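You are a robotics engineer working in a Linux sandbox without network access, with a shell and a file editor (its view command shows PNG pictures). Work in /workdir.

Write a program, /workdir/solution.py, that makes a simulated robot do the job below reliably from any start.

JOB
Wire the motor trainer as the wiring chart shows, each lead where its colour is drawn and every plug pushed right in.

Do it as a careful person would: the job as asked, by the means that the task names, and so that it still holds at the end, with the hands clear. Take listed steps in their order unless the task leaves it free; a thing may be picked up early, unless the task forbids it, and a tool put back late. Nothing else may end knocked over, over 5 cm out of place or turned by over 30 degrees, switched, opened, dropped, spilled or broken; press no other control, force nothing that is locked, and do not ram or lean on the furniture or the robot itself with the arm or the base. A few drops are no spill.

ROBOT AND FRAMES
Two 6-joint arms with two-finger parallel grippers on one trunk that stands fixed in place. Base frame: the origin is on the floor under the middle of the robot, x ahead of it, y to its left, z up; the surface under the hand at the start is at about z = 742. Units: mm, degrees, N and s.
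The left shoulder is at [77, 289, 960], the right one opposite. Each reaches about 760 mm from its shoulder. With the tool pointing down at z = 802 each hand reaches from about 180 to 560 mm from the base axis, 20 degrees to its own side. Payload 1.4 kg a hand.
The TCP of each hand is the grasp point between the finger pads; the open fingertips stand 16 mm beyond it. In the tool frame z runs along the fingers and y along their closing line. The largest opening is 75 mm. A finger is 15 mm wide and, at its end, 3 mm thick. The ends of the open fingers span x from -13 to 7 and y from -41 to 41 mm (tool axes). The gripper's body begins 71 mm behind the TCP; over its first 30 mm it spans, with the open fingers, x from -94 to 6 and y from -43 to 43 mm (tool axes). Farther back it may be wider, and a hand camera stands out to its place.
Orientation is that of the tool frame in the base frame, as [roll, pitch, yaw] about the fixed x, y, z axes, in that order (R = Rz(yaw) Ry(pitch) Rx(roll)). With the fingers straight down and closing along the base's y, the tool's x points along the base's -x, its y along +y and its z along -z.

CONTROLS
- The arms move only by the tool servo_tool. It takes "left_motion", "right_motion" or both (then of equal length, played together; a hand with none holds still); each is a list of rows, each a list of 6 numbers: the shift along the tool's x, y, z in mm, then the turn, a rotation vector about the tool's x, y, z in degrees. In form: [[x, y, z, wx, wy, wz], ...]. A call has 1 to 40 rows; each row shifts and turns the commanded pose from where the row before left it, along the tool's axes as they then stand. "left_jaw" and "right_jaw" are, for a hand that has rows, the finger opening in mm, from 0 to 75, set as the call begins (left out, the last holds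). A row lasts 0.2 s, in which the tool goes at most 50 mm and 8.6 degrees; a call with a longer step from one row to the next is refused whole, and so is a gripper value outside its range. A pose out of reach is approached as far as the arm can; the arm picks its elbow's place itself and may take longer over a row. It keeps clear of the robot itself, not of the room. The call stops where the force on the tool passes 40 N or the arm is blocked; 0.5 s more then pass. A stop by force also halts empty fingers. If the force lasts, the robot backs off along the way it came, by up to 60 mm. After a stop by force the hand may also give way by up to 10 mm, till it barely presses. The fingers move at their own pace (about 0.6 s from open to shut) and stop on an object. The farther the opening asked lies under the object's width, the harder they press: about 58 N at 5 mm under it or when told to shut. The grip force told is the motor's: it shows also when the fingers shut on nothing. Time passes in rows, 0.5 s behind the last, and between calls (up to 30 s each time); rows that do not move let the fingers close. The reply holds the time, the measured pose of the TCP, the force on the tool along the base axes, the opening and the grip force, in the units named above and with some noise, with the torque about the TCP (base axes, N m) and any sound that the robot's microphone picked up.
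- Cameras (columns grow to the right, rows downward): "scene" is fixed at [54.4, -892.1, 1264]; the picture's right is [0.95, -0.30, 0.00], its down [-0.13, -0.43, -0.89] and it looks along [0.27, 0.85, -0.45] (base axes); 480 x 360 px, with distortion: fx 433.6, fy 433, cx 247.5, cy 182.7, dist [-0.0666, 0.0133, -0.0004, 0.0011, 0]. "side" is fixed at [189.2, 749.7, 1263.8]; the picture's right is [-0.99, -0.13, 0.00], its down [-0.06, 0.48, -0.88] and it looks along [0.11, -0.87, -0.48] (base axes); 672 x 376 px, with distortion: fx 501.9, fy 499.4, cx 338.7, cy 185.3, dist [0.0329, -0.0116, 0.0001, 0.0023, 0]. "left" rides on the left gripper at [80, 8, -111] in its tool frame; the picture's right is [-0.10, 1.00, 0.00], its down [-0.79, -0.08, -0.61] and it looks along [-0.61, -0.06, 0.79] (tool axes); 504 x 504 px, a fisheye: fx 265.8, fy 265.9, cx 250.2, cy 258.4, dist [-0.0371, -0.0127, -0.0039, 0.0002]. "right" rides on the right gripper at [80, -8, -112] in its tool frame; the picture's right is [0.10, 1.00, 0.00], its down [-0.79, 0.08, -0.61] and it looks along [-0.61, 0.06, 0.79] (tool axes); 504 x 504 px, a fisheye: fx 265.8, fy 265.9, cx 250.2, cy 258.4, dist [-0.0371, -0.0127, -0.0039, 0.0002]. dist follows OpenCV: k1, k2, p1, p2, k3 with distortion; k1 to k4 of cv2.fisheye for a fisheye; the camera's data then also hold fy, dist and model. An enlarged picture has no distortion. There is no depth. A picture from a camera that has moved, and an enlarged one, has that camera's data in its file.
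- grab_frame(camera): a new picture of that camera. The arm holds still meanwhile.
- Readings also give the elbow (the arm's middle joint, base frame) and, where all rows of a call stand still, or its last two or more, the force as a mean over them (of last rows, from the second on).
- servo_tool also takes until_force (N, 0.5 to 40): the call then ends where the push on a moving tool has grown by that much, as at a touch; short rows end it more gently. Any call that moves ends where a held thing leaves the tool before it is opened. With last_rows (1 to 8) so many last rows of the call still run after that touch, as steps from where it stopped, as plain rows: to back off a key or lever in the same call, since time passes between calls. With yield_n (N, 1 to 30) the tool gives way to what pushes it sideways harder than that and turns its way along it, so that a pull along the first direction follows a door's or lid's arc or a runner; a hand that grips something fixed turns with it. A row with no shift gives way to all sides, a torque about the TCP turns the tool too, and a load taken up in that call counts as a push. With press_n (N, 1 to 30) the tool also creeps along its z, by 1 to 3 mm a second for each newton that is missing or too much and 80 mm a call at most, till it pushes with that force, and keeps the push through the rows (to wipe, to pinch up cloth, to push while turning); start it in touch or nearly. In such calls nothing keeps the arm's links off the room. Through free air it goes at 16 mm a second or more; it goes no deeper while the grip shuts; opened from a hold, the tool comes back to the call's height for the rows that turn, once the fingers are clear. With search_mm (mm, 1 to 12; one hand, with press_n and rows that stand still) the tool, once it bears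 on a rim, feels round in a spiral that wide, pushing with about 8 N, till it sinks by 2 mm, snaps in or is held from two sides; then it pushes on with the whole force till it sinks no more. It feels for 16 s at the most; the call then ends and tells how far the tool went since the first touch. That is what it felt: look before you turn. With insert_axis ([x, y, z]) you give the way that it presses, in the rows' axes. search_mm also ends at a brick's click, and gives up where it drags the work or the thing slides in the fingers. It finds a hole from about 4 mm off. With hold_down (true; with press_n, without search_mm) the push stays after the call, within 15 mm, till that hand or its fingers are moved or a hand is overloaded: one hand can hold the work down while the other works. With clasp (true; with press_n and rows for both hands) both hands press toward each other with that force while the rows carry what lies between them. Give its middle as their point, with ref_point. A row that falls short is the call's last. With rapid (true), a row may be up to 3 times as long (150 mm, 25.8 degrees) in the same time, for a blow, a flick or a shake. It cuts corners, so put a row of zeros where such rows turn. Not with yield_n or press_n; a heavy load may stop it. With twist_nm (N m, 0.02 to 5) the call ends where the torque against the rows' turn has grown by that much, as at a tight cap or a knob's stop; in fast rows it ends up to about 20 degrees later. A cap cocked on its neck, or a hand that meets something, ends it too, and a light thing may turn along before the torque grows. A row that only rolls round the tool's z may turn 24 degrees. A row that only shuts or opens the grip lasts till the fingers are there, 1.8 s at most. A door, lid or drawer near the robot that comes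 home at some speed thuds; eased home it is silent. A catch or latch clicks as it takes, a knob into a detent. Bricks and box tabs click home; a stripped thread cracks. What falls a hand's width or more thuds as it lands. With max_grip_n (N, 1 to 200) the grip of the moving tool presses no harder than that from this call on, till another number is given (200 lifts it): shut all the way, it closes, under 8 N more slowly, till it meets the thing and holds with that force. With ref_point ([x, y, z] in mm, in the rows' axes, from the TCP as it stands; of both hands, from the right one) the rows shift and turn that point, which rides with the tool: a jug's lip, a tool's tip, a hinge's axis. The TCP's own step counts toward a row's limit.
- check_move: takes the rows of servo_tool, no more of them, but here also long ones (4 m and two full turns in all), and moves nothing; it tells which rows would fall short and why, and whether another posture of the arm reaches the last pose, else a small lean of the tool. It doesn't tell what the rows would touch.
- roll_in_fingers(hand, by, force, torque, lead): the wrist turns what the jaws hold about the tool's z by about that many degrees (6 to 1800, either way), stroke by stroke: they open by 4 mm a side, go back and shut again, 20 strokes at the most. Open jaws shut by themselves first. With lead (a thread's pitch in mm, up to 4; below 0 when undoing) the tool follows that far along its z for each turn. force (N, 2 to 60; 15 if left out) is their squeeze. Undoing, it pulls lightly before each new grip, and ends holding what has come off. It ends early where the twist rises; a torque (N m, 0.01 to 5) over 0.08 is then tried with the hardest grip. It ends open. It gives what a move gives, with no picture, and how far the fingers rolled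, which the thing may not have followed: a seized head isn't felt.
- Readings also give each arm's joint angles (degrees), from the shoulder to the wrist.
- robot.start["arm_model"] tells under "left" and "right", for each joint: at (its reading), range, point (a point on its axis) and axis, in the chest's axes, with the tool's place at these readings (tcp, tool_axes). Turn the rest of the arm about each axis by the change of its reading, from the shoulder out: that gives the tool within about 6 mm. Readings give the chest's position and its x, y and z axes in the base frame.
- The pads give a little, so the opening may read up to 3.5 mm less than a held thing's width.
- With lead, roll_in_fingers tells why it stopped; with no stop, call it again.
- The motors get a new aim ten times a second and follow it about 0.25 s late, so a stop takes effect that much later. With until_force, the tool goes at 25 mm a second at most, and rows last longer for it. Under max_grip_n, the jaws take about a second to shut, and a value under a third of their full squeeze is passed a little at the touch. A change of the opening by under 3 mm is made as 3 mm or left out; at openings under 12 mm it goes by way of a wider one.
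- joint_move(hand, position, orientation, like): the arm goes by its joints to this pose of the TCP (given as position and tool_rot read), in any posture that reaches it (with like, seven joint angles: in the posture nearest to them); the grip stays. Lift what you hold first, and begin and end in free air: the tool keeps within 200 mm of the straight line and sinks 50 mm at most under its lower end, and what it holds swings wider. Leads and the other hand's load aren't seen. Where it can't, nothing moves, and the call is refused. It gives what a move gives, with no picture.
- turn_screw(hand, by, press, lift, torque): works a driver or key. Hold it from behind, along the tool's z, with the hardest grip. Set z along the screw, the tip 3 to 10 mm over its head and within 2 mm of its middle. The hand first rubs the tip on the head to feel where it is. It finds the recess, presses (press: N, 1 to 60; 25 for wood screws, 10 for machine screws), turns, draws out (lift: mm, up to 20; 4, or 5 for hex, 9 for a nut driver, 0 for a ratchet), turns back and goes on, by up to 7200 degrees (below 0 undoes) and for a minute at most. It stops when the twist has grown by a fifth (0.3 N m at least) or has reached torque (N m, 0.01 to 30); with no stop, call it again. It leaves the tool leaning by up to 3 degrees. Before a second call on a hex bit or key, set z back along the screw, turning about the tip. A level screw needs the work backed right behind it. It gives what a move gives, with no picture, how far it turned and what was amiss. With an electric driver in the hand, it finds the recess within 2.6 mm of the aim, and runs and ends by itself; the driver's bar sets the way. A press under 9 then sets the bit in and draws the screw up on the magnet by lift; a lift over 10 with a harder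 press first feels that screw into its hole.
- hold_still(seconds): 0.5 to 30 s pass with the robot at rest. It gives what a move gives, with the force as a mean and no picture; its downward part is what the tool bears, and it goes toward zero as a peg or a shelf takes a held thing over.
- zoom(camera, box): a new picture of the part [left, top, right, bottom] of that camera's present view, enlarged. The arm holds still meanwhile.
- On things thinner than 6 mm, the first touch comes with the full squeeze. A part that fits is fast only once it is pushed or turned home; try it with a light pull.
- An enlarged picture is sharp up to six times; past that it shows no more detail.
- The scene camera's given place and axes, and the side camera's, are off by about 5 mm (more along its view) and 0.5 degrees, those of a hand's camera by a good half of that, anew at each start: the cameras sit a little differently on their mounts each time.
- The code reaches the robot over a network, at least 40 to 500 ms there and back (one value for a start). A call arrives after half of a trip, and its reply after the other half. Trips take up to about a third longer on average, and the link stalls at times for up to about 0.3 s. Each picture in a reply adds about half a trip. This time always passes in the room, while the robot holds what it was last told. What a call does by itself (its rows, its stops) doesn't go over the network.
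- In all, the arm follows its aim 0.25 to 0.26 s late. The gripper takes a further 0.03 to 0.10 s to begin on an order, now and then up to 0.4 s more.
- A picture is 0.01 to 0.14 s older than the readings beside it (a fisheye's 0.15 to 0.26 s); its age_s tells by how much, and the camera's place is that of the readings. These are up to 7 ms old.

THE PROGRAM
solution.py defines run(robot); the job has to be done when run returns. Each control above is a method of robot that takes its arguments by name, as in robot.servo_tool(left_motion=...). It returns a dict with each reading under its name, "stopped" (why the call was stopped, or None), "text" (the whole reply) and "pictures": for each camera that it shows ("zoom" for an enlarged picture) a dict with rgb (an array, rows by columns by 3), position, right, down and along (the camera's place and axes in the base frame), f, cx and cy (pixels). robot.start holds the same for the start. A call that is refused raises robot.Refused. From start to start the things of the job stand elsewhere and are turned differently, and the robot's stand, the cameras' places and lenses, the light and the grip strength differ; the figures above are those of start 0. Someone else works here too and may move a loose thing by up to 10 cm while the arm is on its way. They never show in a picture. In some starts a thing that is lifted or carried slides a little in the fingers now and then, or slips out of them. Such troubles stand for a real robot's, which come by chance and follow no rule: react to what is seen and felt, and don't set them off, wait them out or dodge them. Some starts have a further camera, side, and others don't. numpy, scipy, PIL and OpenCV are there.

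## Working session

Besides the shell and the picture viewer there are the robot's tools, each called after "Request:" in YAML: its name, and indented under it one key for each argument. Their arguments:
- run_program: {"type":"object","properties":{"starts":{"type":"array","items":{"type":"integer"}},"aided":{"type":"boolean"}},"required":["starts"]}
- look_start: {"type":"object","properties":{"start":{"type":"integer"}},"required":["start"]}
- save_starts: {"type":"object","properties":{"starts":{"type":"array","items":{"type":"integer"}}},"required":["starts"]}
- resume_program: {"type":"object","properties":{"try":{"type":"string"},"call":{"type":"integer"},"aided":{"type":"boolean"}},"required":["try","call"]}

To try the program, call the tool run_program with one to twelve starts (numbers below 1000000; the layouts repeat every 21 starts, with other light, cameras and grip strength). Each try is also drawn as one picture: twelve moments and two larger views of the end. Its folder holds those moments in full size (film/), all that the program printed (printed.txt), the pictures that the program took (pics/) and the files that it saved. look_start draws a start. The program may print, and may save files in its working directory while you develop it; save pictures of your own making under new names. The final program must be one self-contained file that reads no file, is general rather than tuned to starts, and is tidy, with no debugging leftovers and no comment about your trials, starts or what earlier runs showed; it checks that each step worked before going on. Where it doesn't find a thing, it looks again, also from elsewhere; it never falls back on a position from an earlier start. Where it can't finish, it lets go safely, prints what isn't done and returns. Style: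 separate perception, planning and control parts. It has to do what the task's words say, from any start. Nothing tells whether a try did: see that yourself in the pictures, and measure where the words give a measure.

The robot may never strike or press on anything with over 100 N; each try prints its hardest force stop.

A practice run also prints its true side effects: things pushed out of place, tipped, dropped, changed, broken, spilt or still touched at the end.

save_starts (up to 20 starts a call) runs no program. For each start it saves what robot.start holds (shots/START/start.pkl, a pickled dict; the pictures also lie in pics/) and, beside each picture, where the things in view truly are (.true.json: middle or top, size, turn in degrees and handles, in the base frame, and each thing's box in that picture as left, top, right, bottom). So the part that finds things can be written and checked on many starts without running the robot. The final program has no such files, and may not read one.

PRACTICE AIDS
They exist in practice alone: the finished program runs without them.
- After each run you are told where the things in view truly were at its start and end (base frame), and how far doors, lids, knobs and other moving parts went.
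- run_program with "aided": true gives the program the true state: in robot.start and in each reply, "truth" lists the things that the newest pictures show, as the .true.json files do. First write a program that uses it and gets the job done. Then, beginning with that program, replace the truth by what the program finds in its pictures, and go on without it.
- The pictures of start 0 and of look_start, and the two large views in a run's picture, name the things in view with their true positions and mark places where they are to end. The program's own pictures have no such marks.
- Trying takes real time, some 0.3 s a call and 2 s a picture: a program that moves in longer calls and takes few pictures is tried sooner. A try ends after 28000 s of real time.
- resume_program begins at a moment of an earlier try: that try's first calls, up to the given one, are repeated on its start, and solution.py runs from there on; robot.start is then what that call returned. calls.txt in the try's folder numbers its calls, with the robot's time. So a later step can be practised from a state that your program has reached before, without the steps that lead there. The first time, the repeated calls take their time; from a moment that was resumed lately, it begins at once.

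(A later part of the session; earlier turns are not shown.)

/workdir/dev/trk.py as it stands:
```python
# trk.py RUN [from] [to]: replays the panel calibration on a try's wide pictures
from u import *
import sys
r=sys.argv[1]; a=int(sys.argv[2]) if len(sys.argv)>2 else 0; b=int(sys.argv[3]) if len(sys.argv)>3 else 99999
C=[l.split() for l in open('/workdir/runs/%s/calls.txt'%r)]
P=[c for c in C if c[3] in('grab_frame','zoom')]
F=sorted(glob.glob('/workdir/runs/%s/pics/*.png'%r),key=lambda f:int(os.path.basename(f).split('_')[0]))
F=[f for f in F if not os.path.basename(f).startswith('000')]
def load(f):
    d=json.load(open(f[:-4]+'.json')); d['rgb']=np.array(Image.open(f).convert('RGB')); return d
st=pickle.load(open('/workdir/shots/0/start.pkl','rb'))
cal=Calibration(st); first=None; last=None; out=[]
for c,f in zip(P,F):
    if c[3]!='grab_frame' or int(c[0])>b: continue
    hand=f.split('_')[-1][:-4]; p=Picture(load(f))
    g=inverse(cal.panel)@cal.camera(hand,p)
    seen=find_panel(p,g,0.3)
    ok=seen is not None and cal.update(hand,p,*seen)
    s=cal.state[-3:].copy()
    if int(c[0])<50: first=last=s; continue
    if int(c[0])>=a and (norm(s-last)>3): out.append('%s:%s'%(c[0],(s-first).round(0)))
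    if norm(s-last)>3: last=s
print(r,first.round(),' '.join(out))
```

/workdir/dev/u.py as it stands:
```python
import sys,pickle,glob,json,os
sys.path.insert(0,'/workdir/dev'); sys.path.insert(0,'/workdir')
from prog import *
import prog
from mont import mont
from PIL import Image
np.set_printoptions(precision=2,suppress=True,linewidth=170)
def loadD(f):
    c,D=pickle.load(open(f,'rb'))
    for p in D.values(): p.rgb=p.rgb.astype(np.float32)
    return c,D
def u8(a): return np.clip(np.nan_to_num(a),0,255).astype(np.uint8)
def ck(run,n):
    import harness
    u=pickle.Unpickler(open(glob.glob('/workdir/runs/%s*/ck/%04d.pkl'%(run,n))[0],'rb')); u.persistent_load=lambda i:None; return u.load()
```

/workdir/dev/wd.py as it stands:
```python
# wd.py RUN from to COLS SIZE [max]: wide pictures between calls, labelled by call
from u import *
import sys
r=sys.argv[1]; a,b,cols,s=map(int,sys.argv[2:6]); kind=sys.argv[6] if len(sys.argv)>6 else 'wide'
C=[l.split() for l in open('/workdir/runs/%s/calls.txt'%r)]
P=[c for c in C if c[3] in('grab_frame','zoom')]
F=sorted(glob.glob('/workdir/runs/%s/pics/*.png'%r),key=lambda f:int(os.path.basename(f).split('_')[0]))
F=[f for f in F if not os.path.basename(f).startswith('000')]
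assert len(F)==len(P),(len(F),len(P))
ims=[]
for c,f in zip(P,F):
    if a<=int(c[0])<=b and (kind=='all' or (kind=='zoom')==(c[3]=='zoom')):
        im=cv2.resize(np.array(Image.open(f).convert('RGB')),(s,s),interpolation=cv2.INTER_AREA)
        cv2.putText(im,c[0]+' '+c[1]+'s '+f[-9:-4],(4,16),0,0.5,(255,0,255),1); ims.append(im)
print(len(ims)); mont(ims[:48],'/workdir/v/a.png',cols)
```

```bash
cd /workdir; cat src/y_search.py; cat src/h_room.py
```

```text
# ---------------------------------------------------------------------------------------------
# Control: looking round
# ---------------------------------------------------------------------------------------------

class Bench:
    """The two hands, and what they have found out about the things before them."""

    def __init__(self, robot):
        self.calibration = Calibration(robot.start)
        self.room = Room(self.calibration)
        self.hands = {name: Hand(robot, self.room, name) for name in HANDS}
        self.wiring = {}
        self.last_seen = {colour: [] for colour in PLUG_TINTS}
        self.vain_searches = dict.fromkeys(PLUG_TINTS, 0)
        self.unseen = set()  # the sockets whose plugs didn't show when they were last looked for

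    def use(self, name):
        """A hand to work with, the other one being out of the way."""
        for other in self.hands.values():
            if other.hand != name:
                other.park()
        return self.hands[name]

    def hands_for(self, place):
        """The hands' names, the one on that side of the trainer first."""
        return sorted(HANDS, key=lambda name: -HANDS[name] * (place[1] - self.calibration.panel[1, 3]))

    def open_sockets(self, colour):
        return [socket for socket in self.wiring[colour] if socket not in self.room.plugged]

    def tether(self, colour):
        """The place of a lead's seated plug, or None."""
        seated = [socket for socket in self.wiring.get(colour, []) if socket in self.room.plugged]
        return self.room.socket(seated[0]) if seated else None

    def other_plugs(self, colour):
        """The loose plugs of the other leads, as they were last seen."""
        return [plug for other in self.wiring if other != colour and self.open_sockets(other)
                for plug in self.last_seen[other]]

    def survey(self):
        for hand in self.hands.values():
            hand.go(parking_pose(hand.hand), jaw=75)
        for name in HANDS:
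            self.calibrate(self.use(name))
            if not self.wiring:
                self.study_chart(self.hands[name])
        if not self.wiring:
            raise Setback("the chart can't be read")

    def calibrate(self, hand):
        """Finds the panel, and views it from several sides to learn how the hand truly stands."""
        side = HANDS[hand.hand]
        for x, y in ((430, 30), (380, 60), (480, 0), (400, -30), (350, 90), (500, 90)):
            if not hand.sightings:
                target = np.array([x, y * side, PANEL_Z])
                hand.go(viewpoint(self.calibration, hand.hand, target, -25 * side, 42, 340))
                hand.view()
        if not hand.sightings:
            raise Setback("the trainer isn't in view")
        for turn, steepness, x in ((0, 30, 30), (-55, 22, 70), (-50, 50, 40), (45, 35, 30)):
            target = apply(self.calibration.panel, [-x * side, -20, 0])
            hand.look(target, facing=outward(hand.hand, target) + turn * side, steepness=steepness, distance=240)

    def study_chart(self, hand):
        for facing, distance in ((-15, 330), (10, 380), (-30, 360)):
            picture = hand.look(self.room.chart_pose()[:3, 3], facing=facing * HANDS[hand.hand],
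                                steepness=68, distance=distance)
            reading = picture and read_chart(picture, self.room.chart_pose())
            if reading:
                self.wiring, chart = reading
                self.room.chart = inverse(self.calibration.bench) @ chart
                return

    def scan(self, picture, colour, around):
        """What looks like loose plugs of a colour round a place on the table or on the panel."""
        panel, tether = self.calibration.panel, self.tether(colour)
        corners = np.array(list(itertools.product((-1, 1), (-1, 1), (0, 1))))
        if around[2] > PANEL_Z - 5:
            level, bears, hidden = PANEL_Z, self.room.over_panel, []
        else:
            level, bears = TABLE_Z, self.room.on_table
            hidden = [np.array(list(itertools.product(*np.transpose(Room.MOUNT)))),
                      apply(panel, corners * [*(PANEL_HALF + 2), -50])]
        hidden += [apply(panel, SOCKETS[socket] + corners * [6, 6, 34])
                   for socket, seated in self.room.plugged.items() if seated == colour]
        found = find_lying_plugs(picture, colour, np.r_[around[:2], level + PLUG_RADIUS], 220, hidden)
        note("  scan", colour, [(round(score, 2), plug[:2, 3].round(), round(azimuth(plug[:3, 2]))) for score, plug in found[:4]])  #dev
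        return [plug for score, plug in found if score > 0.6 and bears(plug[:3, 3])
                and (tether is None or norm(plug[:3, 3] - tether) < LEAD_LENGTH)][:3]

    def places_to_search(self, colour):
        side, tether = -1 if SOCKETS[self.wiring[colour], 0].mean() < -30 else 1, self.tether(colour)
        places = [apply(self.calibration.panel, [sign * x, y, TABLE_Z - PANEL_Z]) for sign in (side, -side)
                  for x, y in ((260, -20), (260, 130), (260, -130), (90, 150), (90, -150), (400, 0))]
        places[6:6] = [apply(self.calibration.panel, [x, 0, 0]) for x in (60 * side, -60 * side)]
        return ([plug[:3, 3] for plug in self.last_seen[colour][:1]]
                + [place for place in places if tether is None or norm(place - tether) < LEAD_LENGTH + 30])

    def sight_plugs(self, place, colour, turn):
        """Fits to what looks like loose plugs of a colour round a place, best first."""
        hand = self.use(self.hands_for(place)[0])
        wide, fits = hand.look(place, facing=outward(hand.hand, place) + turn), []
        if wide is None:
            return []
        for other in self.wiring:
            if other != colour and self.open_sockets(other) and not self.room.over_panel(place):
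                self.last_seen[other] = self.scan(wide, other, place)[:2] or self.last_seen[other]
        for rough in self.scan(wide, colour, place):
            if sum(fit.body > SURE_FIT for fit in fits) < len(self.open_sockets(colour)):
                fits.append(refine_lying_plug(hand.close_up(wide, rough[:3, 3], 40), rough, colour))
        note("  fits", colour, [(f.plug[:3, 3].round(), round(azimuth(f.plug[:3, 2])), round(pitch_of(f.plug)), round(f.body, 2)) for f in fits])  #dev
        return sorted(fits, key=lambda fit: -fit.body)

    def find_plugs(self, colour, turn):
        """Looks round for the loose plugs of a colour; turn varies the side from which it looks.

        A doubtful one counts if it is seen in the same pose from another side. After each search
        in vain less of it has to show, as its own cable may lie across it.
        """
        least = max(0.38, 0.58 - 0.1 * self.vain_searches[colour])
        for place in self.places_to_search(colour):
            fits = self.sight_plugs(place, colour, turn)
            earlier = [fit for fit in fits if fit.body > least - 0.13]
            if earlier and earlier[0].body <= SURE_FIT:
                fits = self.sight_plugs(earlier[0].plug[:3, 3], colour, turn + (45 if turn <= 0 else -45))
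            else:
                earlier = []
            plugs = [fit.plug for fit in fits
                     if fit.body > SURE_FIT or any(fit.confirms(other, least) for other in earlier)]
            if plugs:
                self.last_seen[colour] = plugs
                return plugs
        self.vain_searches[colour] += 1
        return []

    def review(self, expected):
        """Looks for plugs of the expected colours in sockets, from other sides where a doubt is left.

        Gives each plug's rise, or None where there is none. A socket that can't be judged is left out.
        """
        views, doubtful = {socket: [] for socket in expected}, set(expected)
        self.unseen |= doubtful
        for name, turn in (("right", 0), ("left", 0), ("left", -60), ("right", -60), ("right", 40), ("left", 40)):
            sockets = [socket for socket in doubtful if SOCKETS[socket, 0] * HANDS[name] < 0]
            if not sockets:
                continue
            hand, target = self.use(name), apply(self.calibration.panel, SOCKETS[sockets].mean(0))
            wide = hand.look(target, facing=outward(name, target) + turn * HANDS[name], steepness=42, distance=260)
            for socket in sockets if wide and wide.fixed else []:
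                rise, shows = hand.inspect(wide, socket, expected[socket])
                views[socket].append((rise, shows))
                if shows or rise is not None:
                    self.unseen.discard(socket)
                if rise is not None and abs(rise) < SURELY_HOME:
                    views[socket] = views[socket][-1:]
                    doubtful.remove(socket)
        expected and note("REVIEW", {s: v for s, v in views.items() if s in doubtful})  #dev
        verdicts = {}
        for socket, seen in views.items():
            rises = [rise for rise, _ in seen if rise is not None]
            if rises:
                verdicts[socket] = np.median(rises)
            elif len(seen) > 1 and not any(shows for _, shows in seen):
                verdicts[socket] = None
        return verdicts


# ---------------------------------------------------------------------------------------------
# Planning: free space and paths
# ---------------------------------------------------------------------------------------------

# Balls that fill the hand, in the tool frame: x, y, z, radius. A finger's y counts from its pad.
FINGER_BALLS = np.array([[x, r, 14 - back, r] for back, r in zip(range(0, 71, 10), np.linspace(2, 11.8, 8))
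                         for x in np.linspace(7 - r, r - 5 - 1.1 * back, 2 + back // 14)])
BODY_BALLS = np.array([[x, y, z, r] for x, z, r in ((-85, -62, 10), (-84, -84, 10), (-4, -84, 10))
                       for y in (-33, 0, 33)]
                      + [[-44, -20, -92, 24], [-44, 20, -92, 24], [-44, 0, -130, 36],
                         [85, 0, -118, 22], [40, 0, -128, 15]], float)


def box_distance(points, low, high):
    beyond = np.maximum(np.asarray(low) - points, points - np.asarray(high))
    return norm(np.maximum(beyond, 0)) + np.minimum(beyond.max(-1), 0)


def blend(hand, start, goal, mm, degrees):
    """Poses along a straight leg, with the wrist's joints turning evenly."""
    q0, q1 = joints_for(hand, start), joints_for(hand, goal)
    shift = goal[:3, 3] - start[:3, 3]
    turn = max(np.abs(q1 - q0)[3:].max(), norm(rot_vector(start[:3, :3].T @ goal[:3, :3])))
    count = int(max(1, np.ceil(norm(shift) / mm), np.ceil(turn / degrees)))
    while True:
        poses = [pose(forward(hand, q0 + share * (q1 - q0))[:3, :3], start[:3, 3] + share * shift)
                 for share in np.arange(1, count) / count] + [goal]
        if all(norm(rot_vector(a[:3, :3].T @ b[:3, :3])) < 8.4 for a, b in zip([start] + poses, poses)):
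            return poses
        count += 1 + count // 4


def path(hand, poses, mm, degrees):
    return [T for a, b in zip(poses, poses[1:]) for T in blend(hand, a, b, mm, degrees)]


class Room:
    """What the hands have to keep clear of."""

    MOUNT = ([-300, -470, 825], [178, 470, 900])
    SHOULDER = ([0, 220, 825], [140, 380, 1030])
    MOTOR = ([78, -12, 0], [120, 72, 38])
    CHART = ([-216, -138, -100], [216, 165, 9])
    CHART_FEET = ([-150, -190, -100], [150, 0, 3])
    WALL_BEHIND_CHART = 37.0
    EDGE_BEFORE_CHART = 340.0

    def __init__(self, calibration):
        self.calibration = calibration
        self.plugged = {}
        self.chart = None  # its pose in the bench's frame

    def chart_pose(self):
        """As measured, or else about where a chart behind the trainer would stand."""
        if self.chart is not None:
            return self.calibration.bench @ self.chart
        return pose(CHART_TURN, self.calibration.panel[:3, 3] + [165, -20, 135])

    def socket(self, index):
        return apply(self.calibration.panel, SOCKETS[index])

    def distance(self, points, may_touch=0.0, on_panel=False):
        """From points to the nearest thing; may_touch is added for the surface that is worked on."""
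        local = apply(inverse(self.calibration.panel), points)
        raised = local + np.multiply.outer(may_touch, UP)
        chart = self.chart_pose()
        on_chart = apply(inverse(chart), points)
        distances = [raised[:, 2] + PANEL_Z - TABLE_Z,
                     box_distance(raised if on_panel else local, [*-PANEL_HALF, -100], [*PANEL_HALF, 0]),
                     box_distance(local, *self.MOTOR), box_distance(points, *self.MOUNT),
                     box_distance(on_chart, *self.CHART), box_distance(on_chart, *self.CHART_FEET),
                     chart[0, 3] + self.WALL_BEHIND_CHART - points[:, 0]]
        for socket in self.plugged:
            distances.append(box_distance(local - SOCKETS[socket], [0, 0, 0], [0, 0, 40]) - 6)
        return np.min(distances, 0)

    def over_panel(self, place):
        return (np.abs(apply(inverse(self.calibration.panel), place)[:2]) < PANEL_HALF + 10).all()

    def on_table(self, place):
        """Whether a place lies over the part of the table where a lead can have got to."""
        ahead = place[0] - self.chart_pose()[0, 3]
        return -self.EDGE_BEFORE_CHART - 10 < ahead < 50 and abs(place[1] - self.calibration.panel[1, 3]) < 480

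    def elbow_room(self, place):
        """How far a place on the table lies from its edge and from what stands round it."""
        local = apply(inverse(self.calibration.panel), place)
        chart = self.chart_pose()[:2, 3]
        return min(box_distance(local[:2], -PANEL_HALF, PANEL_HALF) + 30, place[0] - self.MOUNT[1][0],
                   box_distance(place[:2] - chart, [-35, self.CHART[0][0]], [99, self.CHART[1][0]]),
                   chart[0] + self.WALL_BEHIND_CHART - place[0], place[0] - chart[0] + self.EDGE_BEFORE_CHART + 30)

    def clearance(self, hand, T, jaw):
        """How far the arm stays from everything; the fingertips may reach down to a surface."""
        _, joints, axes = chain(hand, joints_for(hand, T))
        finger = FINGER_BALLS + [0, jaw / 2, 0, 0]
        balls = np.vstack([finger, finger * [1, -1, 1, 1], BODY_BALLS])
        points = np.vstack([apply(T, balls[:, :3]), joints[3], joints[4], joints[2:4].mean(0),
                            joints[4] + 65 * HANDS[hand] * axes[4]])
        radii = np.r_[balls[:, 3], 45, 42, 40, 42]
        may_touch = np.where(np.arange(len(points)) < 2 * len(finger), 12.0, 0.0)
        to_shoulder = box_distance(points[:len(balls)] * [1, HANDS[hand], 1], *self.SHOULDER) - balls[:, 3]
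        return min((self.distance(points, may_touch, self.over_panel(T[:3, 3])) - radii).min(), to_shoulder.min())

    def reaches(self, hand, T, margin=3.0):
        return joint_margin(joints_for(hand, self.calibration.reading_for(hand, T))) > margin

    def slack(self, hand, poses, jaw):
        """The least of clearance and joint margin along a path through poses."""
        return min(min(self.clearance(hand, T, jaw), joint_margin(joints_for(hand, T)) + 8)
                   for T in path(hand, poses, 25, 8))

    def above(self, hand, T, height, jaw):
        """A pose over another at a height, drawn toward open space where it has to be."""
        lifted = shifted(T, UP * max(0.0, height - T[2, 3]))
        open_space = np.array([330.0, 0.6 * lifted[1, 3], lifted[2, 3]])
        options = [eased(hand, shifted(lifted, unit(open_space - lifted[:3, 3]) * d)) for d in range(0, 141, 20)]
        return max(options, key=lambda T: min(self.clearance(hand, T, jaw), 25,
                                              joint_margin(joints_for(hand, T)) + 20))

    def route(self, hand, start, goal, jaw, height):
        """Poses that lead from start to goal, crossing at a height, or one for each end, or over it."""
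        wanted = min(12.0, self.clearance(hand, start, jaw), self.clearance(hand, goal, jaw)) - 3
        routes = []
        for higher in (0, 40, 90):
            first, last = np.broadcast_to(height, 2) + higher
            poses = [self.above(hand, start, first, jaw), self.above(hand, goal, last, jaw), goal]
            middle = hand_pose(np.array([340.0, (start[1, 3] + goal[1, 3]) / 2, max(first, last) + 20]), 0, 15)
            for way in (poses, [poses[0], middle, *poses[1:]]):
                routes.append((self.slack(hand, [start, *way], jaw), way))
                if routes[-1][0] > min(wanted, 7):
                    return way
        slack, way = max(routes, key=lambda route: route[0])
        note("  tight route", slack, wanted)  #dev
        return way if slack > min(wanted, 0) else None


def parking_pose(hand):
    return hand_pose(np.array([270.0, 420.0 * HANDS[hand], 1000.0]), 0)


def viewpoint(calibration, hand, target, facing, steepness, distance):
    """The pose from which the hand's camera sees a target clear of the fingers."""
    ahead = 12
    point = calibration.mount[hand][:3, 3] + distance * np.array([-sin(ahead), 0, cos(ahead)])
    return hand_pose(target, facing, steepness - ahead, 0, point)
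```

```bash
cd /workdir; ls runs/054_start192 | head -20; for r in 054_start192 054_start204 049_start171; do echo == $r; tail -5 runs/$r/printed.txt | cut -c1-300; done; grep -h MOVED runs/0[345]*/log.txt | wc -l; grep -H MOVED runs/0[345]*/log.txt | sed 's/runs.//; s/.log.txt//' | tr -s ' ' | cut -c1-70
```

```text
calls.txt
ck
film
film.png
fits
log.txt
pics
printed.txt
solution.py
== 054_start192
== 054_start204
== 049_start171
Not done: the orange plug is not in OUT 2
32
032_start108: 540 MOVED [ 38. -67.9 11.2] 31
032_start108: 545 MOVED [ -0.8 -27.3 -5.5] 7
032_start120: 423 MOVED [-1.2 2.4 1.2] 1
036_start130: 698 MOVED [ 26.1 -13.9 11.1] 2
036_start135: 518 MOVED [-5.3 2.9 0.7] 18
036_start135: 653 MOVED [ 4. -1.9 -1.4] 6
036_start135: 737 MOVED [-5.5 3.9 0.7] 11
036_start135: 740 MOVED [-3.1 -4.8 -0.9] 1
036_start135: 763 MOVED [ 8.4 -2.2 -0.2] 0
036_start135: 803 MOVED [-5.9 4.3 0.7] 13
036_start135: 806 MOVED [-29.9 -20.7 -15.2] 3
036_start138: 874 MOVED [-8. -4.5 2.9] 27
036_start138: 954 MOVED [ 33. 13.7 -13.7] 14
038_start147: 603 MOVED [-2.1 1.9 -1.2] 1
038_start149: 671 MOVED [ 20.5 -12.3 9.7] 1
038_start151: 865 MOVED [-15.3 11.2 -7. ] 1
038_start152: 682 MOVED [-15.2 -11. -6.2] 2
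038_start154: 247 MOVED [-3.8 -1.7 -0.4] 8
038_start154: 344 MOVED [ 3.2 1.4 -0.8] 1
038_start157: 225 MOVED [-4.7 19.4 3.9] 1
038_start157: 577 MOVED [ 1.4 1.7 -1.1] 0
038_start158: 65 MOVED [ 5.6 -1.6 0. ] 1
038_start158: 88 MOVED [-7.3 0.6 -0.1] 8
038_start158: 420 MOVED [ 3.2 -3.1 0. ] 9
039_start156: 103 MOVED [-3.7 -4.8 -0.4] 1
041_start163: 330 MOVED [-11.5 21. 2.7] 1
048_start199: 639 MOVED [-14. -14.8 6.3] 5
054_start192: 724 MOVED [-38.3 -51.5 21.9] 7
054_start192: 805 MOVED [ -0.6 -51.9 13.8] 3
054_start204: 527 MOVED [-22. -47.6 -12.4] 3
054_start204: 835 MOVED [ -11.2 -160.8 27.6] 14
054_start204:1361 MOVED [-16.7 9.1 -4.9] 41
```

```bash
cd /workdir; cat src/d_plugs.py
```

```text
# ---------------------------------------------------------------------------------------------
# Perception: plugs. A plug's frame lies in the middle of its body, with z toward the pin's tip.
# ---------------------------------------------------------------------------------------------

TIP = np.array([0.0, 0.0, 31.0])
BODY_PROFILE = np.array([(15, 5.6), (14.5, 6.08), (-14, 6.08), (-15, 5.05)])  # z, radius
PIN_PROFILE = np.array([(31, 1.0), (30, 2.0), (15, 2.0)])
RING = np.array([heading(a) for a in np.arange(0, 360, 7.5)])

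# Shares of red, green and blue once the grey sockets are balanced to neutral.
PLUG_TINTS = {"red": (0.62, 0.20, 0.18), "black": (0.34, 0.335, 0.325), "yellow": (0.48, 0.40, 0.12),
              "green": (0.23, 0.50, 0.27), "blue": (0.18, 0.29, 0.53), "orange": (0.56, 0.305, 0.135)}
GREY_SOCKETS = [2, 3, 5, 7, 8, 9, 10, 11]


def socket_grey(picture, camera):
    """The colours that a picture shows on the grey sockets."""
    spots = np.array([SOCKETS[s] + 6 * heading(a) for s in GREY_SOCKETS for a in range(0, 360, 45)])
    pixels = picture.project(spots, camera)
    return sample(picture.rgb, pixels)[picture.shows(pixels) & clear_of_fingers(apply(inverse(camera), spots))]


def likeness(balanced, colour):
    """From 0 to 1, how much each pixel looks like a lead of that colour."""
    balanced = np.nan_to_num(balanced)
    light = balanced.sum(-1)
    if colour == "black":
        off = norm(balanced - light[..., None] * PLUG_TINTS[colour])
        return np.clip((0.078 - off) / 0.038, 0, 1) * np.clip((1.9 - light) / 0.4, 0, 1)
    off = norm(balanced / (light[..., None] + 0.01) - PLUG_TINTS[colour])
    alike = np.clip((0.12 - off) / 0.06, 0, 1) * np.clip((light - 0.5) / 0.3, 0, 1)
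    for other, tint in PLUG_TINTS.items():
        if other != colour:
            alike *= off < norm(balanced / (light[..., None] + 0.01) - tint) + 0.01
    return alike


def lying_plug(centre, direction, pitch=0.0):
    return pose(rot_z(direction) @ rot_y(90 + pitch), centre)


def pitch_of(plug): return np.degrees(np.arcsin(-plug[2, 2]))  #dev
def plug_along(centre, axis):
    return lying_plug(centre, azimuth(axis), atan2(-axis[2], norm(axis[:2])))


def plug_templates():
    """For each direction of the pin, weights for maps of thick colour, colour and glint."""
    cells = plane_grid(34, 34, 1.0)
    for direction in np.arange(0, 360, 7.5):
        along, across = cells @ heading(direction), np.abs(cells @ heading(direction + 90))

        def zone(back, front, inner, outer):
            inside = (along >= back) & (along <= front) & (across >= inner) & (across <= outer)
            return np.float32(inside / inside.sum())

        body = zone(-15, 14, 0, 5) - 0.7 * zone(-14, 14, 10, 15) - 0.5 * zone(-32, -23, 0, 9)
        ends = 0.25 * zone(-28, -17, 0, 1.5) - 0.5 * zone(18, 29, 0, 7)
        yield direction, np.dstack([body, ends, 0.3 * zone(18, 28, 0, 1.5)]) / 1.2


PLUG_TEMPLATES = list(plug_templates())


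def find_lying_plugs(picture, colour, around, reach, hidden):
    """Plugs that lie on the level of a point, best first, each with a score of up to about 1.

    hidden lists the corners of convex things that are not to be searched.
    """
    grid = plane_grid(reach, reach, 1.0) + around
    pixels = picture.project(grid)
    usable = np.uint8(picture.shows(pixels) & clear_of_fingers(apply(inverse(picture.pose), grid)))
    eye = picture.pose[:3, 3]
    for corners in hidden:
        shadow = eye + (corners - eye) * ((around[2] - eye[2]) / np.minimum(corners[:, 2:] - eye[2], -20))
        cv2.fillConvexPoly(usable, cv2.convexHull(np.int32(shadow[:, :2] - around[:2] + reach)), 0)
    balanced = np.float32(np.nan_to_num(sample(picture.rgb, pixels)) / picture.neutral)
    alike = np.float32(likeness(cv2.GaussianBlur(balanced, (0, 0), 0.8), colour))
    disc = cv2.getStructuringElement(cv2.MORPH_ELLIPSE, (7, 7))
    thick = cv2.morphologyEx(cv2.blur(alike, (3, 3)), cv2.MORPH_OPEN, disc)
    light = balanced.min(-1)
    glint = np.clip((light - cv2.morphologyEx(light, cv2.MORPH_OPEN, np.ones((9, 9)))) / 0.25, 0, 1)
    maps = np.pad(np.dstack([thick, alike, glint]), ((34, 33), (34, 33), (0, 0)), "edge")
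    middles = (cv2.blur(thick, (9, 9)) > 0.6) & (cv2.blur(thick, (31, 31)) < 0.72)
    middles &= cv2.erode(usable, disc, iterations=2) > 0
    found = []
    for left, top, width, height, _ in cv2.connectedComponentsWithStats(np.uint8(middles))[2][1:]:
        patch = maps[top:top + height + 67, left:left + width + 67]
        scores = np.array([cv2.matchTemplate(patch, template, cv2.TM_CCORR) for _, template in PLUG_TEMPLATES])
        scores *= middles[top:top + height, left:left + width]
        places = grid[top:top + height, left:left + width]
        while scores.max() > 0.5:
            turn, row, column = np.unravel_index(scores.argmax(), scores.shape)
            found.append((float(scores.max()), lying_plug(places[row, column], PLUG_TEMPLATES[turn][0])))
            scores[:, norm(places - places[row, column]) < 22] = 0
    return sorted(found, key=lambda entry: -entry[0])


def outline(picture, plug, profile, spacing):
    """Points along the outline of a turned shape, in the plug's frame, and their normals."""
    points = (profile[:, None, 1:] * RING + profile[:, None, :1] * UP).reshape(-1, 3)
    pixels = picture.project(apply(plug, points))
    hull = cv2.convexHull(np.float32(pixels), returnPoints=False)[:, 0]
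    hull = np.r_[hull, hull[0]]
    length = np.r_[0, np.cumsum(norm(np.diff(pixels[hull], axis=0)))]
    at = np.arange(0, length[-1], spacing)
    edge = unit(np.diff(pixels[hull], axis=0))[np.searchsorted(length, at, "right") - 1]
    return (np.stack([np.interp(at, length, points[hull, i]) for i in range(3)], 1),
            edge[:, ::-1] * [1, -1], np.float32(pixels[hull]))


def plug_edges(picture, plug, colour, reach, rear):
    """Looks across a plug's expected outline, from its tip back to z = rear, for the true one."""
    scale = picture.focal[0] / norm(plug[:3, 3] - picture.pose[:3, 3])
    body, body_normals, hull = outline(picture, plug, BODY_PROFILE, 0.5 * scale)
    pin, pin_normals, _ = outline(picture, plug, PIN_PROFILE, 0.4 * scale)
    keep = body[:, 2] >= min(rear, body[:, 2].max())
    shown = np.array([cv2.pointPolygonTest(hull, tuple(pixel), True) < -0.7 * scale
                      for pixel in picture.project(apply(plug, pin))])
    points, normals = np.r_[body[keep], pin[shown]], np.r_[body_normals[keep], pin_normals[shown]]
    on_body = np.arange(len(points)) < keep.sum()
    pixels, step = picture.project(apply(plug, points)), 0.5
    span, pad = max(2.0, reach * scale), max(6, round(1.4 * scale / step))
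    across = step * np.arange(-round(span / step) - pad, round(span / step) + pad + 1)
    smooth = cv2.GaussianBlur(picture.rgb, (0, 0), 1.0) / np.float32(picture.neutral)
    profile = np.nan_to_num(sample(smooth, pixels[:, None] + across[:, None] * normals[:, None]))

    def at(values, offset):
        return values[:, pad + offset:values.shape[1] - pad + offset]

    change = norm(at(profile, 2) - at(profile, -2)) / 0.08
    alike = likeness(profile, colour)
    leaves = np.clip(0.3 + at(alike, -pad) - at(alike, pad), 0, 1)
    strength = np.tanh(change) * np.where(on_body[:, None], leaves, 0.7 - 0.5 * at(alike, -pad))
    rows, last = np.arange(len(points)), change.shape[1] - 2
    near = np.exp(-0.5 * (across[pad:-pad] / span) ** 2)
    best = np.clip((strength * near * (1 + 0.2 * change)).argmax(1), 1, last)
    for _ in range(3):
        best = np.clip(best + np.argmax([change[rows, best + k] for k in (-1, 0, 1)], 0) - 1, 1, last)
    offset = across[pad + best] + step * peak_offset(change, best)
    return points, normals / scale, pixels + offset[:, None] * normals, strength[rows, best], on_body


SURE_FIT = 0.8


@dataclass
class Fit:
    """A plug's fitted pose, the shares found of its body's and its pin's outline, and how unlikely it is."""
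    plug: np.ndarray
    body: float
    pin: float
    surprise: float

    def confirms(self, other, least):
        """Whether this fit and one from another side agree on a plug, and show at least a share of it."""
        between = inverse(self.plug) @ other.plug
        return self.body + other.body > 2 * least and norm(between[:3, 3]) < 10 and between[2, 2] > cos(30)


def fit_plug(pictures, expected, colour, spread, start=None, rear=-16.0, reaches=(2.5, 1.5, 0.8, 0.5, 0.4)):
    """Fits a plug's outline to pictures.

    spread says how far the plug may be from the expected pose: along x, y, z and about x, y.
    """
    x = np.zeros(5) if start is None else pose_step(inverse(expected) @ start)[:5]
    prior = 1 / np.square(spread)
    for reach in reaches:
        edges = [plug_edges(picture, expected @ step_pose(np.r_[x, 0]), colour, reach, rear)
                 for picture in pictures]

        def gaps(x):
            moved = expected @ step_pose(np.r_[x, 0])
            return np.concatenate([((picture.project(apply(moved, points)) - seen) * normals).sum(1)
                                   for picture, (points, normals, seen, _, _) in zip(pictures, edges)])

        weight, on_body = (np.concatenate([edge[i] for edge in edges]) for i in (3, 4))
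        for _ in range(4):
            gap = gaps(x)
            trust = weight / (1 + (gap / (0.25 * reach)) ** 2) / (0.6 * reach) ** 2 / len(pictures)
            J = np.array([gaps(x + d) - gap for d in np.eye(5) * 0.01]).T / 0.01
            x = x - np.linalg.solve(J.T * trust @ J + np.diag(prior), J.T @ (trust * gap) + prior * x)
    found = (np.abs(gaps(x)) < 0.25) & (weight > 0.2)
    plug = expected @ step_pose(np.r_[x, 0])
    show("fit", pictures, plug, edges, found)  #dev
    return Fit(plug, found[on_body].mean(), found[~on_body].sum() / max(1, (~on_body).sum()), prior @ x ** 2)


def outline_contrast(picture, alike, plug, rear):
    """How much more a plug's body looks like its colour just inside its outline than outside."""
    scale = picture.focal[0] / norm(plug[:3, 3] - picture.pose[:3, 3])
    points, normals, _ = outline(picture, plug, BODY_PROFILE, scale)
    keep = points[:, 2] >= min(rear, points[:, 2].max())
    pixels, step = picture.project(apply(plug, points[keep])), 1.2 * scale * normals[keep]
    return np.nan_to_num(sample(alike, pixels - step) - sample(alike, pixels + step)).mean()


def likeness_map(picture, colour):
    alike = likeness(cv2.GaussianBlur(picture.rgb, (0, 0), 1.0) / picture.neutral, colour)
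    return cv2.GaussianBlur(np.float32(alike), (0, 0), 3.0)


def presence(picture, plug, colour):
    """How much of a plug's body shows its colour."""
    spots = [[x, y, z] for x, y in 2.5 * RING[::12, :2] for z in range(-10, 11, 4)]
    return likeness(sample(picture.rgb, picture.project(apply(plug, spots))) / picture.neutral, colour).mean()


def cable_at_tip(picture, plug, colour):
    """How much more of the lead's colour shows where the pin should be than behind the plug."""
    pixels = picture.project(apply(plug, np.outer([20, 23, 26, -20, -23, -26], UP)))
    alike = likeness(sample(picture.rgb, pixels) / picture.neutral, colour)
    return alike[:3].mean() - alike[3:].mean()


def resting_plug(eye, flat, pitch):
    """A plug on the table, with its rear end held up, that looks from an eye like one that lies flat."""
    lift = max(15 * sin(pitch) + PLUG_RADIUS * cos(pitch), 30 * sin(pitch) + 2) - PLUG_RADIUS
    sight = unit(flat[:3, 3] - eye)
    sinking = sight * sin(pitch) / -sight[2]
    along = sinking @ flat[:3, 2]
    axis = sinking + flat[:3, 2] * (np.sqrt(max(0.0, 1 - sinking @ sinking + along ** 2)) - along)
    return plug_along(flat[:3, 3] + sight * lift / sight[2], axis)


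def refine_lying_plug(picture, rough, colour):
    """Fits a plug found on the table to a close picture, trying both ways round and several slopes."""
    alike, fits = likeness_map(picture, colour), []
    for reverse, pitch in itertools.product((0, 180), (0, 12, 24, 36, 48, 60)):
        flats = [lying_plug(rough[:3, 3], azimuth(rough[:3, 2]) + reverse + turn) @ pose(np.eye(3), [0, y, z])
                 for turn in (-16, -8, 0, 8, 16) for y in (-2, 0, 2) for z in (-3, 0, 3)]
        plug = max((resting_plug(picture.pose[:3, 3], flat, pitch) for flat in flats),
                   key=lambda plug: outline_contrast(picture, alike, plug, -16))
        fit = fit_plug([picture], plug, colour, [1.5, 3, 3, 8, 4], reaches=(2, 1.2, 0.8, 0.5))
        fit.surprise += pitch / 10 + reverse / 90 + 12 * max(0.0, cable_at_tip(picture, fit.plug, colour))
        fits.append(fit)
    note("    pitches", [(round(pitch_of(f.plug)), round(f.body, 2), round(f.pin, 2)) for f in fits])  #dev
    return max(fits, key=lambda fit: fit.body + fit.pin / 4 - fit.surprise / 50)


def trace_cable(picture, plug, colour):
    """Follows a lying plug's cable over the table; gives the poses of plugs that would lie along it."""
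    alike = np.float32(likeness(picture.rgb / picture.neutral, colour))
    place, way, poses = np.r_[apply(plug, [0, 0, -28])[:2], TABLE_Z + 4], azimuth(-plug[:3, 2]), []
    for _ in range(24):
        ways = way + np.arange(-40, 41, 4)
        rays = place + np.arange(3, 16)[:, None, None] * np.array([heading(way) for way in ways])
        scores = np.nan_to_num(sample(alike, picture.project(rays))).mean(0)
        if scores.max() < 0.3:
            break
        way = np.average(ways, weights=np.maximum(0, scores - 0.7 * scores.max()))
        place = place + 7 * heading(way)
        poses.append(lying_plug(np.r_[place[:2], TABLE_Z + PLUG_RADIUS], way + 180))
    return poses[3:-1:2]


def find_plug_near(picture, plug, colour):
    """A fit to a loose plug that lies near a known pose."""
    alike = likeness_map(picture, colour)
    shifts = [np.array([x, y, 0.0]) for x in range(-9, 10, 3) for y in range(-9, 10, 3)]
    shift = max(shifts, key=lambda shift: outline_contrast(picture, alike, shifted(plug, shift), -16)
                - norm(shift) / 100)
    fits = [fit_plug([picture], start, colour, [2, 3, 1.5, 5, 4], reaches=(4, 2.5, 1.5, 0.8, 0.5))
            for start in (plug, shifted(plug, shift))]
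    return fits[1] if fits[1].body > fits[0].body + 0.08 else fits[0]


PINCH = np.array([2.0, 0.0, 12.0])  # where a plug's axis passes between the pads, in the tool frame
PINCH_BEHIND_MIDDLE = 8.0


def held_plug(swing, slide=0.0):
    """A plug's pose in the tool frame: swung from the fingers' line toward the camera."""
    R = rot_y(swing)
    return pose(R, PINCH + (PINCH_BEHIND_MIDDLE + slide) * R[:, 2])


def swing_of(plug):
    return atan2(plug[0, 2], plug[2, 2])


def slide_of(plug):
    """How much farther out of the fingers than usual a held plug sits."""
    return -apply(inverse(plug), PINCH)[2] - PINCH_BEHIND_MIDDLE


def end_support(picture, plugs):
    """For each pose of a held plug, how clearly its tip and the rim of its rear face show."""
    smooth = cv2.GaussianBlur(picture.rgb, (0, 0), 1.2)
    rim = BODY_PROFILE[-1, 0] * UP + BODY_PROFILE[-1, 1] * RING[np.arange(-5, 6)]
    support = []
    for plug in plugs:
        pin, normals, _ = outline(picture, plug, PIN_PROFILE, 2.0)
        at_tip = pin[:, 2] >= min(TIP[2] - 1.05, pin[:, 2].max())
        pixels, normals = picture.project(apply(plug, pin[at_tip])), normals[at_tip]
        across, along = (norm(sample(smooth, pixels + 1.5 * d) - sample(smooth, pixels - 1.5 * d))
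                         for d in (normals, normals[:, ::-1] * [1, -1]))
        pixels = picture.project(apply(plug, rim))
        bevel, face = (sample(smooth, pixels + [0, d]).sum(-1) for d in (-2, 2))
        support.append([np.tanh(np.maximum(across - along, 0) / 14).mean(),
                        np.tanh((bevel - face) / (bevel + 30) / 0.12).mean()])
    return np.nan_to_num(support)


def out_of_fingers(picture, plug):
    """The z from which on a held plug shows beyond the fingertips."""
    eye, corner = apply(inverse(plug), [picture.pose[:3, 3], [7, 0, 16]])
    return np.clip(corner[2] + corner[0] * (corner[2] - eye[2]) / max(eye[0] - corner[0], 20) + 2, 2, 11)


def fit_held_plug(pictures, alike, colour, swing):
    """A fit to a held plug, from a guess at its swing, and the support that its ends give it.

    The body's front is found first; the swing about it is then told by the plug's two ends, as
    print or a cable can spoil either of them.
    """
    picture = pictures[-1]
    plugs = [shifted(held_plug(swing, slide), [0, y, 0]) for slide in np.arange(-17, 11, 1.5) for y in (-1, 0, 1)]
    plug = max(plugs, key=lambda plug: outline_contrast(picture, alike, plug, out_of_fingers(picture, plug)))
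    fit = fit_plug(pictures, plug, colour, [4, 1.5, 3, 3, 10], rear=out_of_fingers(picture, plug))
    front = pose(np.eye(3), [PLUG_RADIUS, 0, BODY_PROFILE[1, 0]])
    for turns in (np.arange(-14, 14, 0.5), np.arange(-3, 3, 0.25)):
        plugs = [fit.plug @ front @ pose(rot_y(turn), np.zeros(3)) @ inverse(front) for turn in turns]
        support = np.max([end_support(picture, plugs) for picture in pictures], 0)
        best = cv2.GaussianBlur(support.sum(1), (1, 5), 1.0)[:, 0].argmax()
        fit = fit_plug(pictures, plugs[best], colour, [3, 1, 3, 2, 0.2], rear=out_of_fingers(picture, plugs[best]),
                       reaches=(0.8, 0.5, 0.4))
    note("    held", swing, swing_of(fit.plug), apply(inverse(fit.plug), PINCH), round(fit.body, 2), support[best].round(2))  #dev
    return fit, support[best]


def find_held_plug(pictures, colour):
    """The pose of a plug in the hand and how sure it is, from 0 to 1, by pictures posed in the tool frame."""
    alike = likeness_map(pictures[-1], colour)
    fits = [fit_held_plug(pictures, alike, colour, swing) for swing in range(-20, 61, 16)]
    fit, (tip, rim) = max(fits, key=lambda pair: 3 * pair[0].body + pair[1].sum()
                          - (apply(inverse(pair[0].plug), PINCH)[0] / 10) ** 2)
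    rim_shows = np.clip((38 - swing_of(fit.plug)) / 10, 0, 1)
    return fit.plug, min(fit.body, (tip + rim) / (1 + 0.5 * rim_shows))


SURELY_HOME, HOME_TOLERANCE = 1.0, 1.5  # a plug's rise, as one picture and as several measure it


def standing_plug(socket, rise=0.0):
    """A plug's pose in the panel frame, short of home by rise."""
    return pose(rot_x(180), SOCKETS[socket] + (TIP[2] - PIN_LENGTH + rise) * UP)


def ring_offset(picture, socket):
    """How far from its place a socket's ring shows, beside the plug that stands in it."""
    rays = RING[RING @ heading(azimuth(picture.pose[:3, 3] - SOCKETS[socket])) > -0.6]
    shifts, smooth = plane_grid(3, 3, 0.25).reshape(-1, 3), cv2.GaussianBlur(picture.rgb, (0, 0), 1.2)
    inside, outside = (sample(smooth, picture.project(SOCKETS[socket] + shifts[:, None] + radius * rays)).sum(-1)
                       for radius in (SOCKET_RADIUS - 0.35, SOCKET_RADIUS + 0.35))
    darker = np.nan_to_num(np.tanh((outside - inside) / (outside + 1) / 0.2)).mean(1)
    return shifts[np.argmax(darker - norm(shifts) / 60)]


def measure_rise(picture, socket, colour):
    """How far a plug stands out of its socket, in a picture posed in the panel frame, or None."""
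    alike, home = likeness_map(picture, colour), shifted(standing_plug(socket), ring_offset(picture, socket))
    plug = max((shifted(home, rise * UP) for rise in np.arange(0, 14, 1.0)),
               key=lambda plug: outline_contrast(picture, alike, plug, -16))
    fits = [fit_plug([picture], start, colour, [0.2, 0.2, 3, 1, 1], reaches=(1.5, 0.8, 0.5))
            for start in (home, plug)]
    fit = min(fits, key=lambda fit: (fit.plug[2, 3] - home[2, 3]) / 100 - fit.body)
    rise = fit.plug[2, 3] - home[2, 3]
    note("    rise", socket, colour, rise, fit.body, presence(picture, fit.plug, colour))  #dev
    return rise if fit.body > 0.55 and presence(picture, fit.plug, colour) > 0.4 else None
```

```bash
cd /workdir/dev; python3 trk.py 054_start204 430 540 2>&1 | tail -22 | cut -c1-120; python3 wd.py 054_start204 430 476 4 330 all; grep -n "LEAD_LENGTH =\|PIN_LENGTH =\|PANEL_HALF =\|^SOCKETS" -A1 ../src/*.py | cut -c1-170
```

```text
054_start204 [394. -29.  -8.] 527:[-23. -48. -12.]
9
../src/a_geometry.py:26:PANEL_HALF = np.array([145.0, 99.0])
../src/a_geometry.py-27-SOCKET_NAMES = ["+12 V", "0 V", "controller SPEED", "controller DIR", "V+", "OUT 1",
--
../src/a_geometry.py:29:SOCKETS = np.array([[-119, 34, 0], [-79, 34, 0], [-119, -58, 0], [-79, -58, 0],
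../src/a_geometry.py-30-                    [-23, 46, 0], [23, 46, 0], [-23, 2, 0], [23, 2, 0],
--
../src/a_geometry.py:36:LEAD_LENGTH = 360.0  # between the plugs' middles, at the most
../src/a_geometry.py:37:PIN_LENGTH = 16.0
../src/a_geometry.py-38-PLUG_RADIUS = 6.0
```

View /workdir/v/a.png

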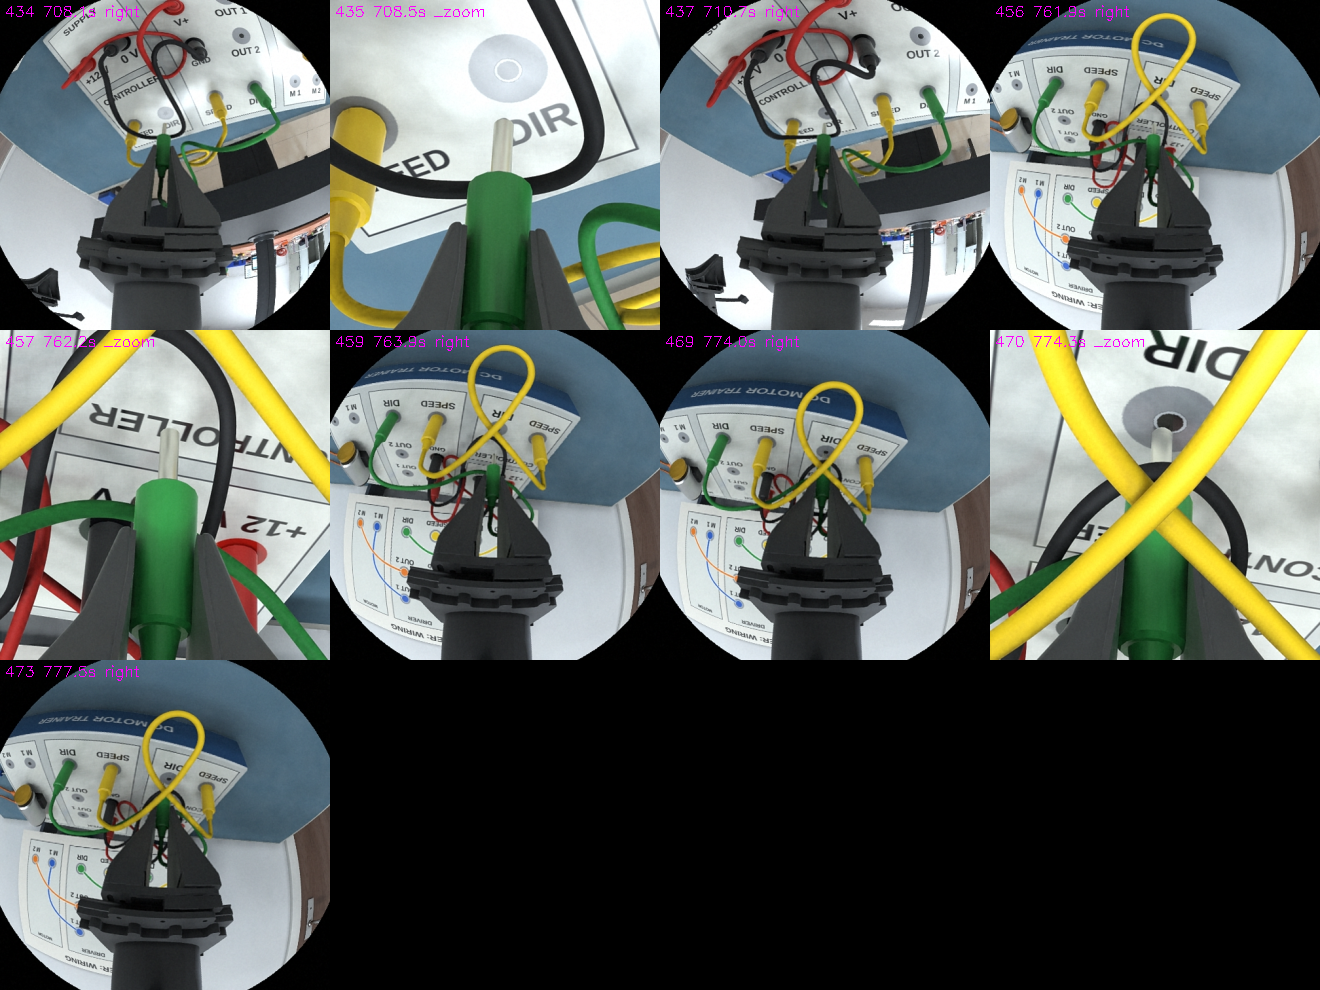

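```bash
cd /workdir; grep -H " TEXT " runs/0[2345]*/log.txt | sed 's/runs.//; s/.log.txt//' | tr -s ' ' | sed 's/hand out of reach, approached as far as the arm can/OOR/' | cut -c1-330; cat dev/harness.py 2>/dev/null | head -150 || ls dev
```

```text
027_start108: 83 TEXT left OOR: row 9 (row 9: joint 4 at its end (1 is at the shoulder); short by 3.0 mm and 5.0 degrees)
028_start117: 41 TEXT every row is in reach
032_start123: 597 TEXT the right forearm leant on something, up to 5 N
032_start123: 598 TEXT the right forearm leant on something, up to 10 N
032_start123: 599 TEXT the right forearm leant on something, up to 19 N
032_start123: 600 TEXT the right forearm leant on something, up to 23 N
032_start123: 601 TEXT the right forearm leant on something, up to 19 N
032_start123: 602 TEXT the right forearm leant on something, up to 16 N
032_start123: 603 TEXT the right forearm leant on something, up to 16 N
032_start123: 604 TEXT the right forearm leant on something, up to 16 N
032_start124: 34 TEXT left OOR: row 18 (row 18: the arm would meet the robot's body; short by 11.0 mm and 0.0 degrees)
032_start124: 301 TEXT right OOR: row 22 (row 22: the arm would meet the robot's body; short by 21.0 mm and 1.0 degrees)
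032_start124: 306 TEXT right OOR: row 18 (row 18: the arm would meet the robot's body; short by 8.0 mm and 0.0 degrees)
032_start124: 307 TEXT right OOR: row 23 (row 23: the arm would meet the robot's body; short by 3.0 mm and 0.0 degrees)
032_start124: 454 TEXT right OOR: row 7 (row 7: the arm would meet the robot's body; short by 4.0 mm and 1.0 degrees)
036_start134: 453 TEXT left OOR: row 4 (row 4: the arm would meet the robot's body; short by 5.0 mm and 2.0 degrees)
036_start137: 136 TEXT left OOR: row 15 (row 15: joint 4 at its end (1 is at the shoulder); short by 20.0 mm and 4.0 degrees)
041_start166: 376 TEXT right OOR: row 23 (row 23: the arm would meet the robot's body; short by 25.0 mm and 2.0 degrees)
048_start168: 340 TEXT left OOR: row 4 (row 4: the arm would meet the robot's body; short by 18.0 mm and 5.0 degrees)
048_start168: 367 TEXT left OOR: row 15 (row 15: the arm would meet the robot's body; short by 9.0 mm and 0.0 degrees)
048_start187: 39 TEXT left OOR: row 25 (row 25: the arm would meet the robot's body; short by 4.0 mm and 0.0 degrees)
048_start187: 49 TEXT left OOR: row 18 (row 18: the arm would meet the robot's body; short by 18.0 mm and 0.0 degrees)
054_start204: 484 TEXT right OOR: row 8 (row 8: the arm would meet the robot's body; short by 15.0 mm and 4.0 degrees)
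054_start204: 518 TEXT right OOR: row 7 (row 7: joint 4 at its end (1 is at the shoulder); short by 11.0 mm and 1.0 degrees)
import re,sys,pickle,json,os,traceback,time,glob
sys.path.insert(0,'/workdir/dev'); sys.path.insert(0,'/workdir')
import prog
from prog import *
from PIL import Image
np.set_printoptions(precision=1,suppress=True,linewidth=220,legacy='1.25')
class Wrap:
    def __init__(s,rb,n=0): s.rb=rb; s.n=n; s.start=rb.start; s.Refused=rb.Refused; s.last=rb.start; s.truth=None
    def __getattr__(s,k):
        def f(**kw):
            r=getattr(s.rb,k)(**kw); s.n+=1
            if 'clock' in r: s.last=r
            if r.get('truth'): s.truth=r['truth']
            for l in r.get('text','').split('\n'):
                if k not in ('grab_frame','zoom') and l.strip() and not re.match(r'(stop|clock|(left|right)[_ ](position|tool_rot|force|moment|finger|joint|elbow|mean)|chest |head pan|heard)',l): prog.note('TEXT',l[:300])
            if r.get('heard') and 'snap' not in str(r['heard']): prog.note('HEARD',r['heard'])
            return r
        return f
class Pk(pickle.Pickler):
    def persistent_id(s,o): return 'R' if isinstance(o,Wrap) else None
def go(robot,resume=None,then=None,limit=None,setbacks=12):
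    R=Wrap(robot); f=open('log.txt','w'); os.makedirs('fits',exist_ok=True); os.makedirs('ck',exist_ok=True); cnt=[0]; last={}
    def note(*a): print('%4d'%R.n,*[round(float(x),2) if isinstance(x,float) else x for x in a],file=f,flush=True)
    def show(kind,*a):
        if kind!='fit': return
        pics,plug,edges,found=a; p=pics[0]; im=np.clip(p.rgb,0,255).astype(np.uint8).copy(); pts=edges[0][0]
        for u,ok in zip(p.project(apply(plug,pts)),found): cv2.circle(im,tuple(np.int32(u*16)),14,(0,255,255) if ok else (255,0,255),-1,8,4)
        k=last[R.n]=last.get(R.n,-1)+1; Image.fromarray(im).save('fits/%04d_%d.jpg'%(R.n,k),quality=88)
        if k==0:
            q=copy.copy(p); q.rgb=p.rgb.astype(np.uint8); pickle.dump((q,plug),open('fits/%04d.pkl'%R.n,'wb'))
    ctx={}
    def dump(tag,p,*a):
        q=copy.copy(p); q.rgb=p.rgb.astype(np.uint8); c=dict(ctx); cal=c.pop('calibration',None)
        pickle.dump(dict(c,tag=tag,pic=q,a=a,panel=cal and cal.panel,truth=R.truth),open('fits/d%04d_%s.pkl'%(R.n,tag),'wb'))
    prog.dump=dump; prog.context=lambda **k:ctx.update(k)
    class Done(Exception): pass
    def checkpoint(job,tag,*a):
        note('==',tag,*a,'t=%.0f'%R.last['clock'],dict(job.room.plugged)); Pk(open('ck/%04d.pkl'%R.n,'wb')).dump(job)
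        if tag=='plug':
            cnt[0]+=1
            if limit and cnt[0]>limit: raise Done
    def setback(job,e):
        note('SETBACK',e)
        if not isinstance(e,Setback): traceback.print_exc(file=f)
        ctx['n']=ctx.get('n',0)+1
        if ctx['n']>setbacks: raise Done
    prog.setback=setback
    def true_rise(p):
        t=R.truth or []; t=t.get('things',[]) if isinstance(t,dict) else t
        return [('T',x['centre'][2]-803) for x in t if 'plug' in x.get('name','') and 'centre' in x and norm(np.array(x['centre'][:2])-p[:2])<15]
    prog.true_rise=true_rise
    prog.note,prog.show,prog.checkpoint=note,show,checkpoint; t0=time.time()
    try:
        if resume:
            u=pickle.Unpickler(open(resume,'rb')); u.persistent_load=lambda i:R; job=u.load(); R.n=int(os.path.basename(resume)[:4])
            then(job,R) if then else (job.wire(),[job.attempt(h.park) for h in job.hands.values()],note('GIVEUP',job.undone()))
        else: prog.run(R)
    except Done: pass
    except Exception: traceback.print_exc(file=f); print('ERR')
    note('END real %.0f cpu %.0f'%(time.time()-t0,time.process_time())); f.flush()
```

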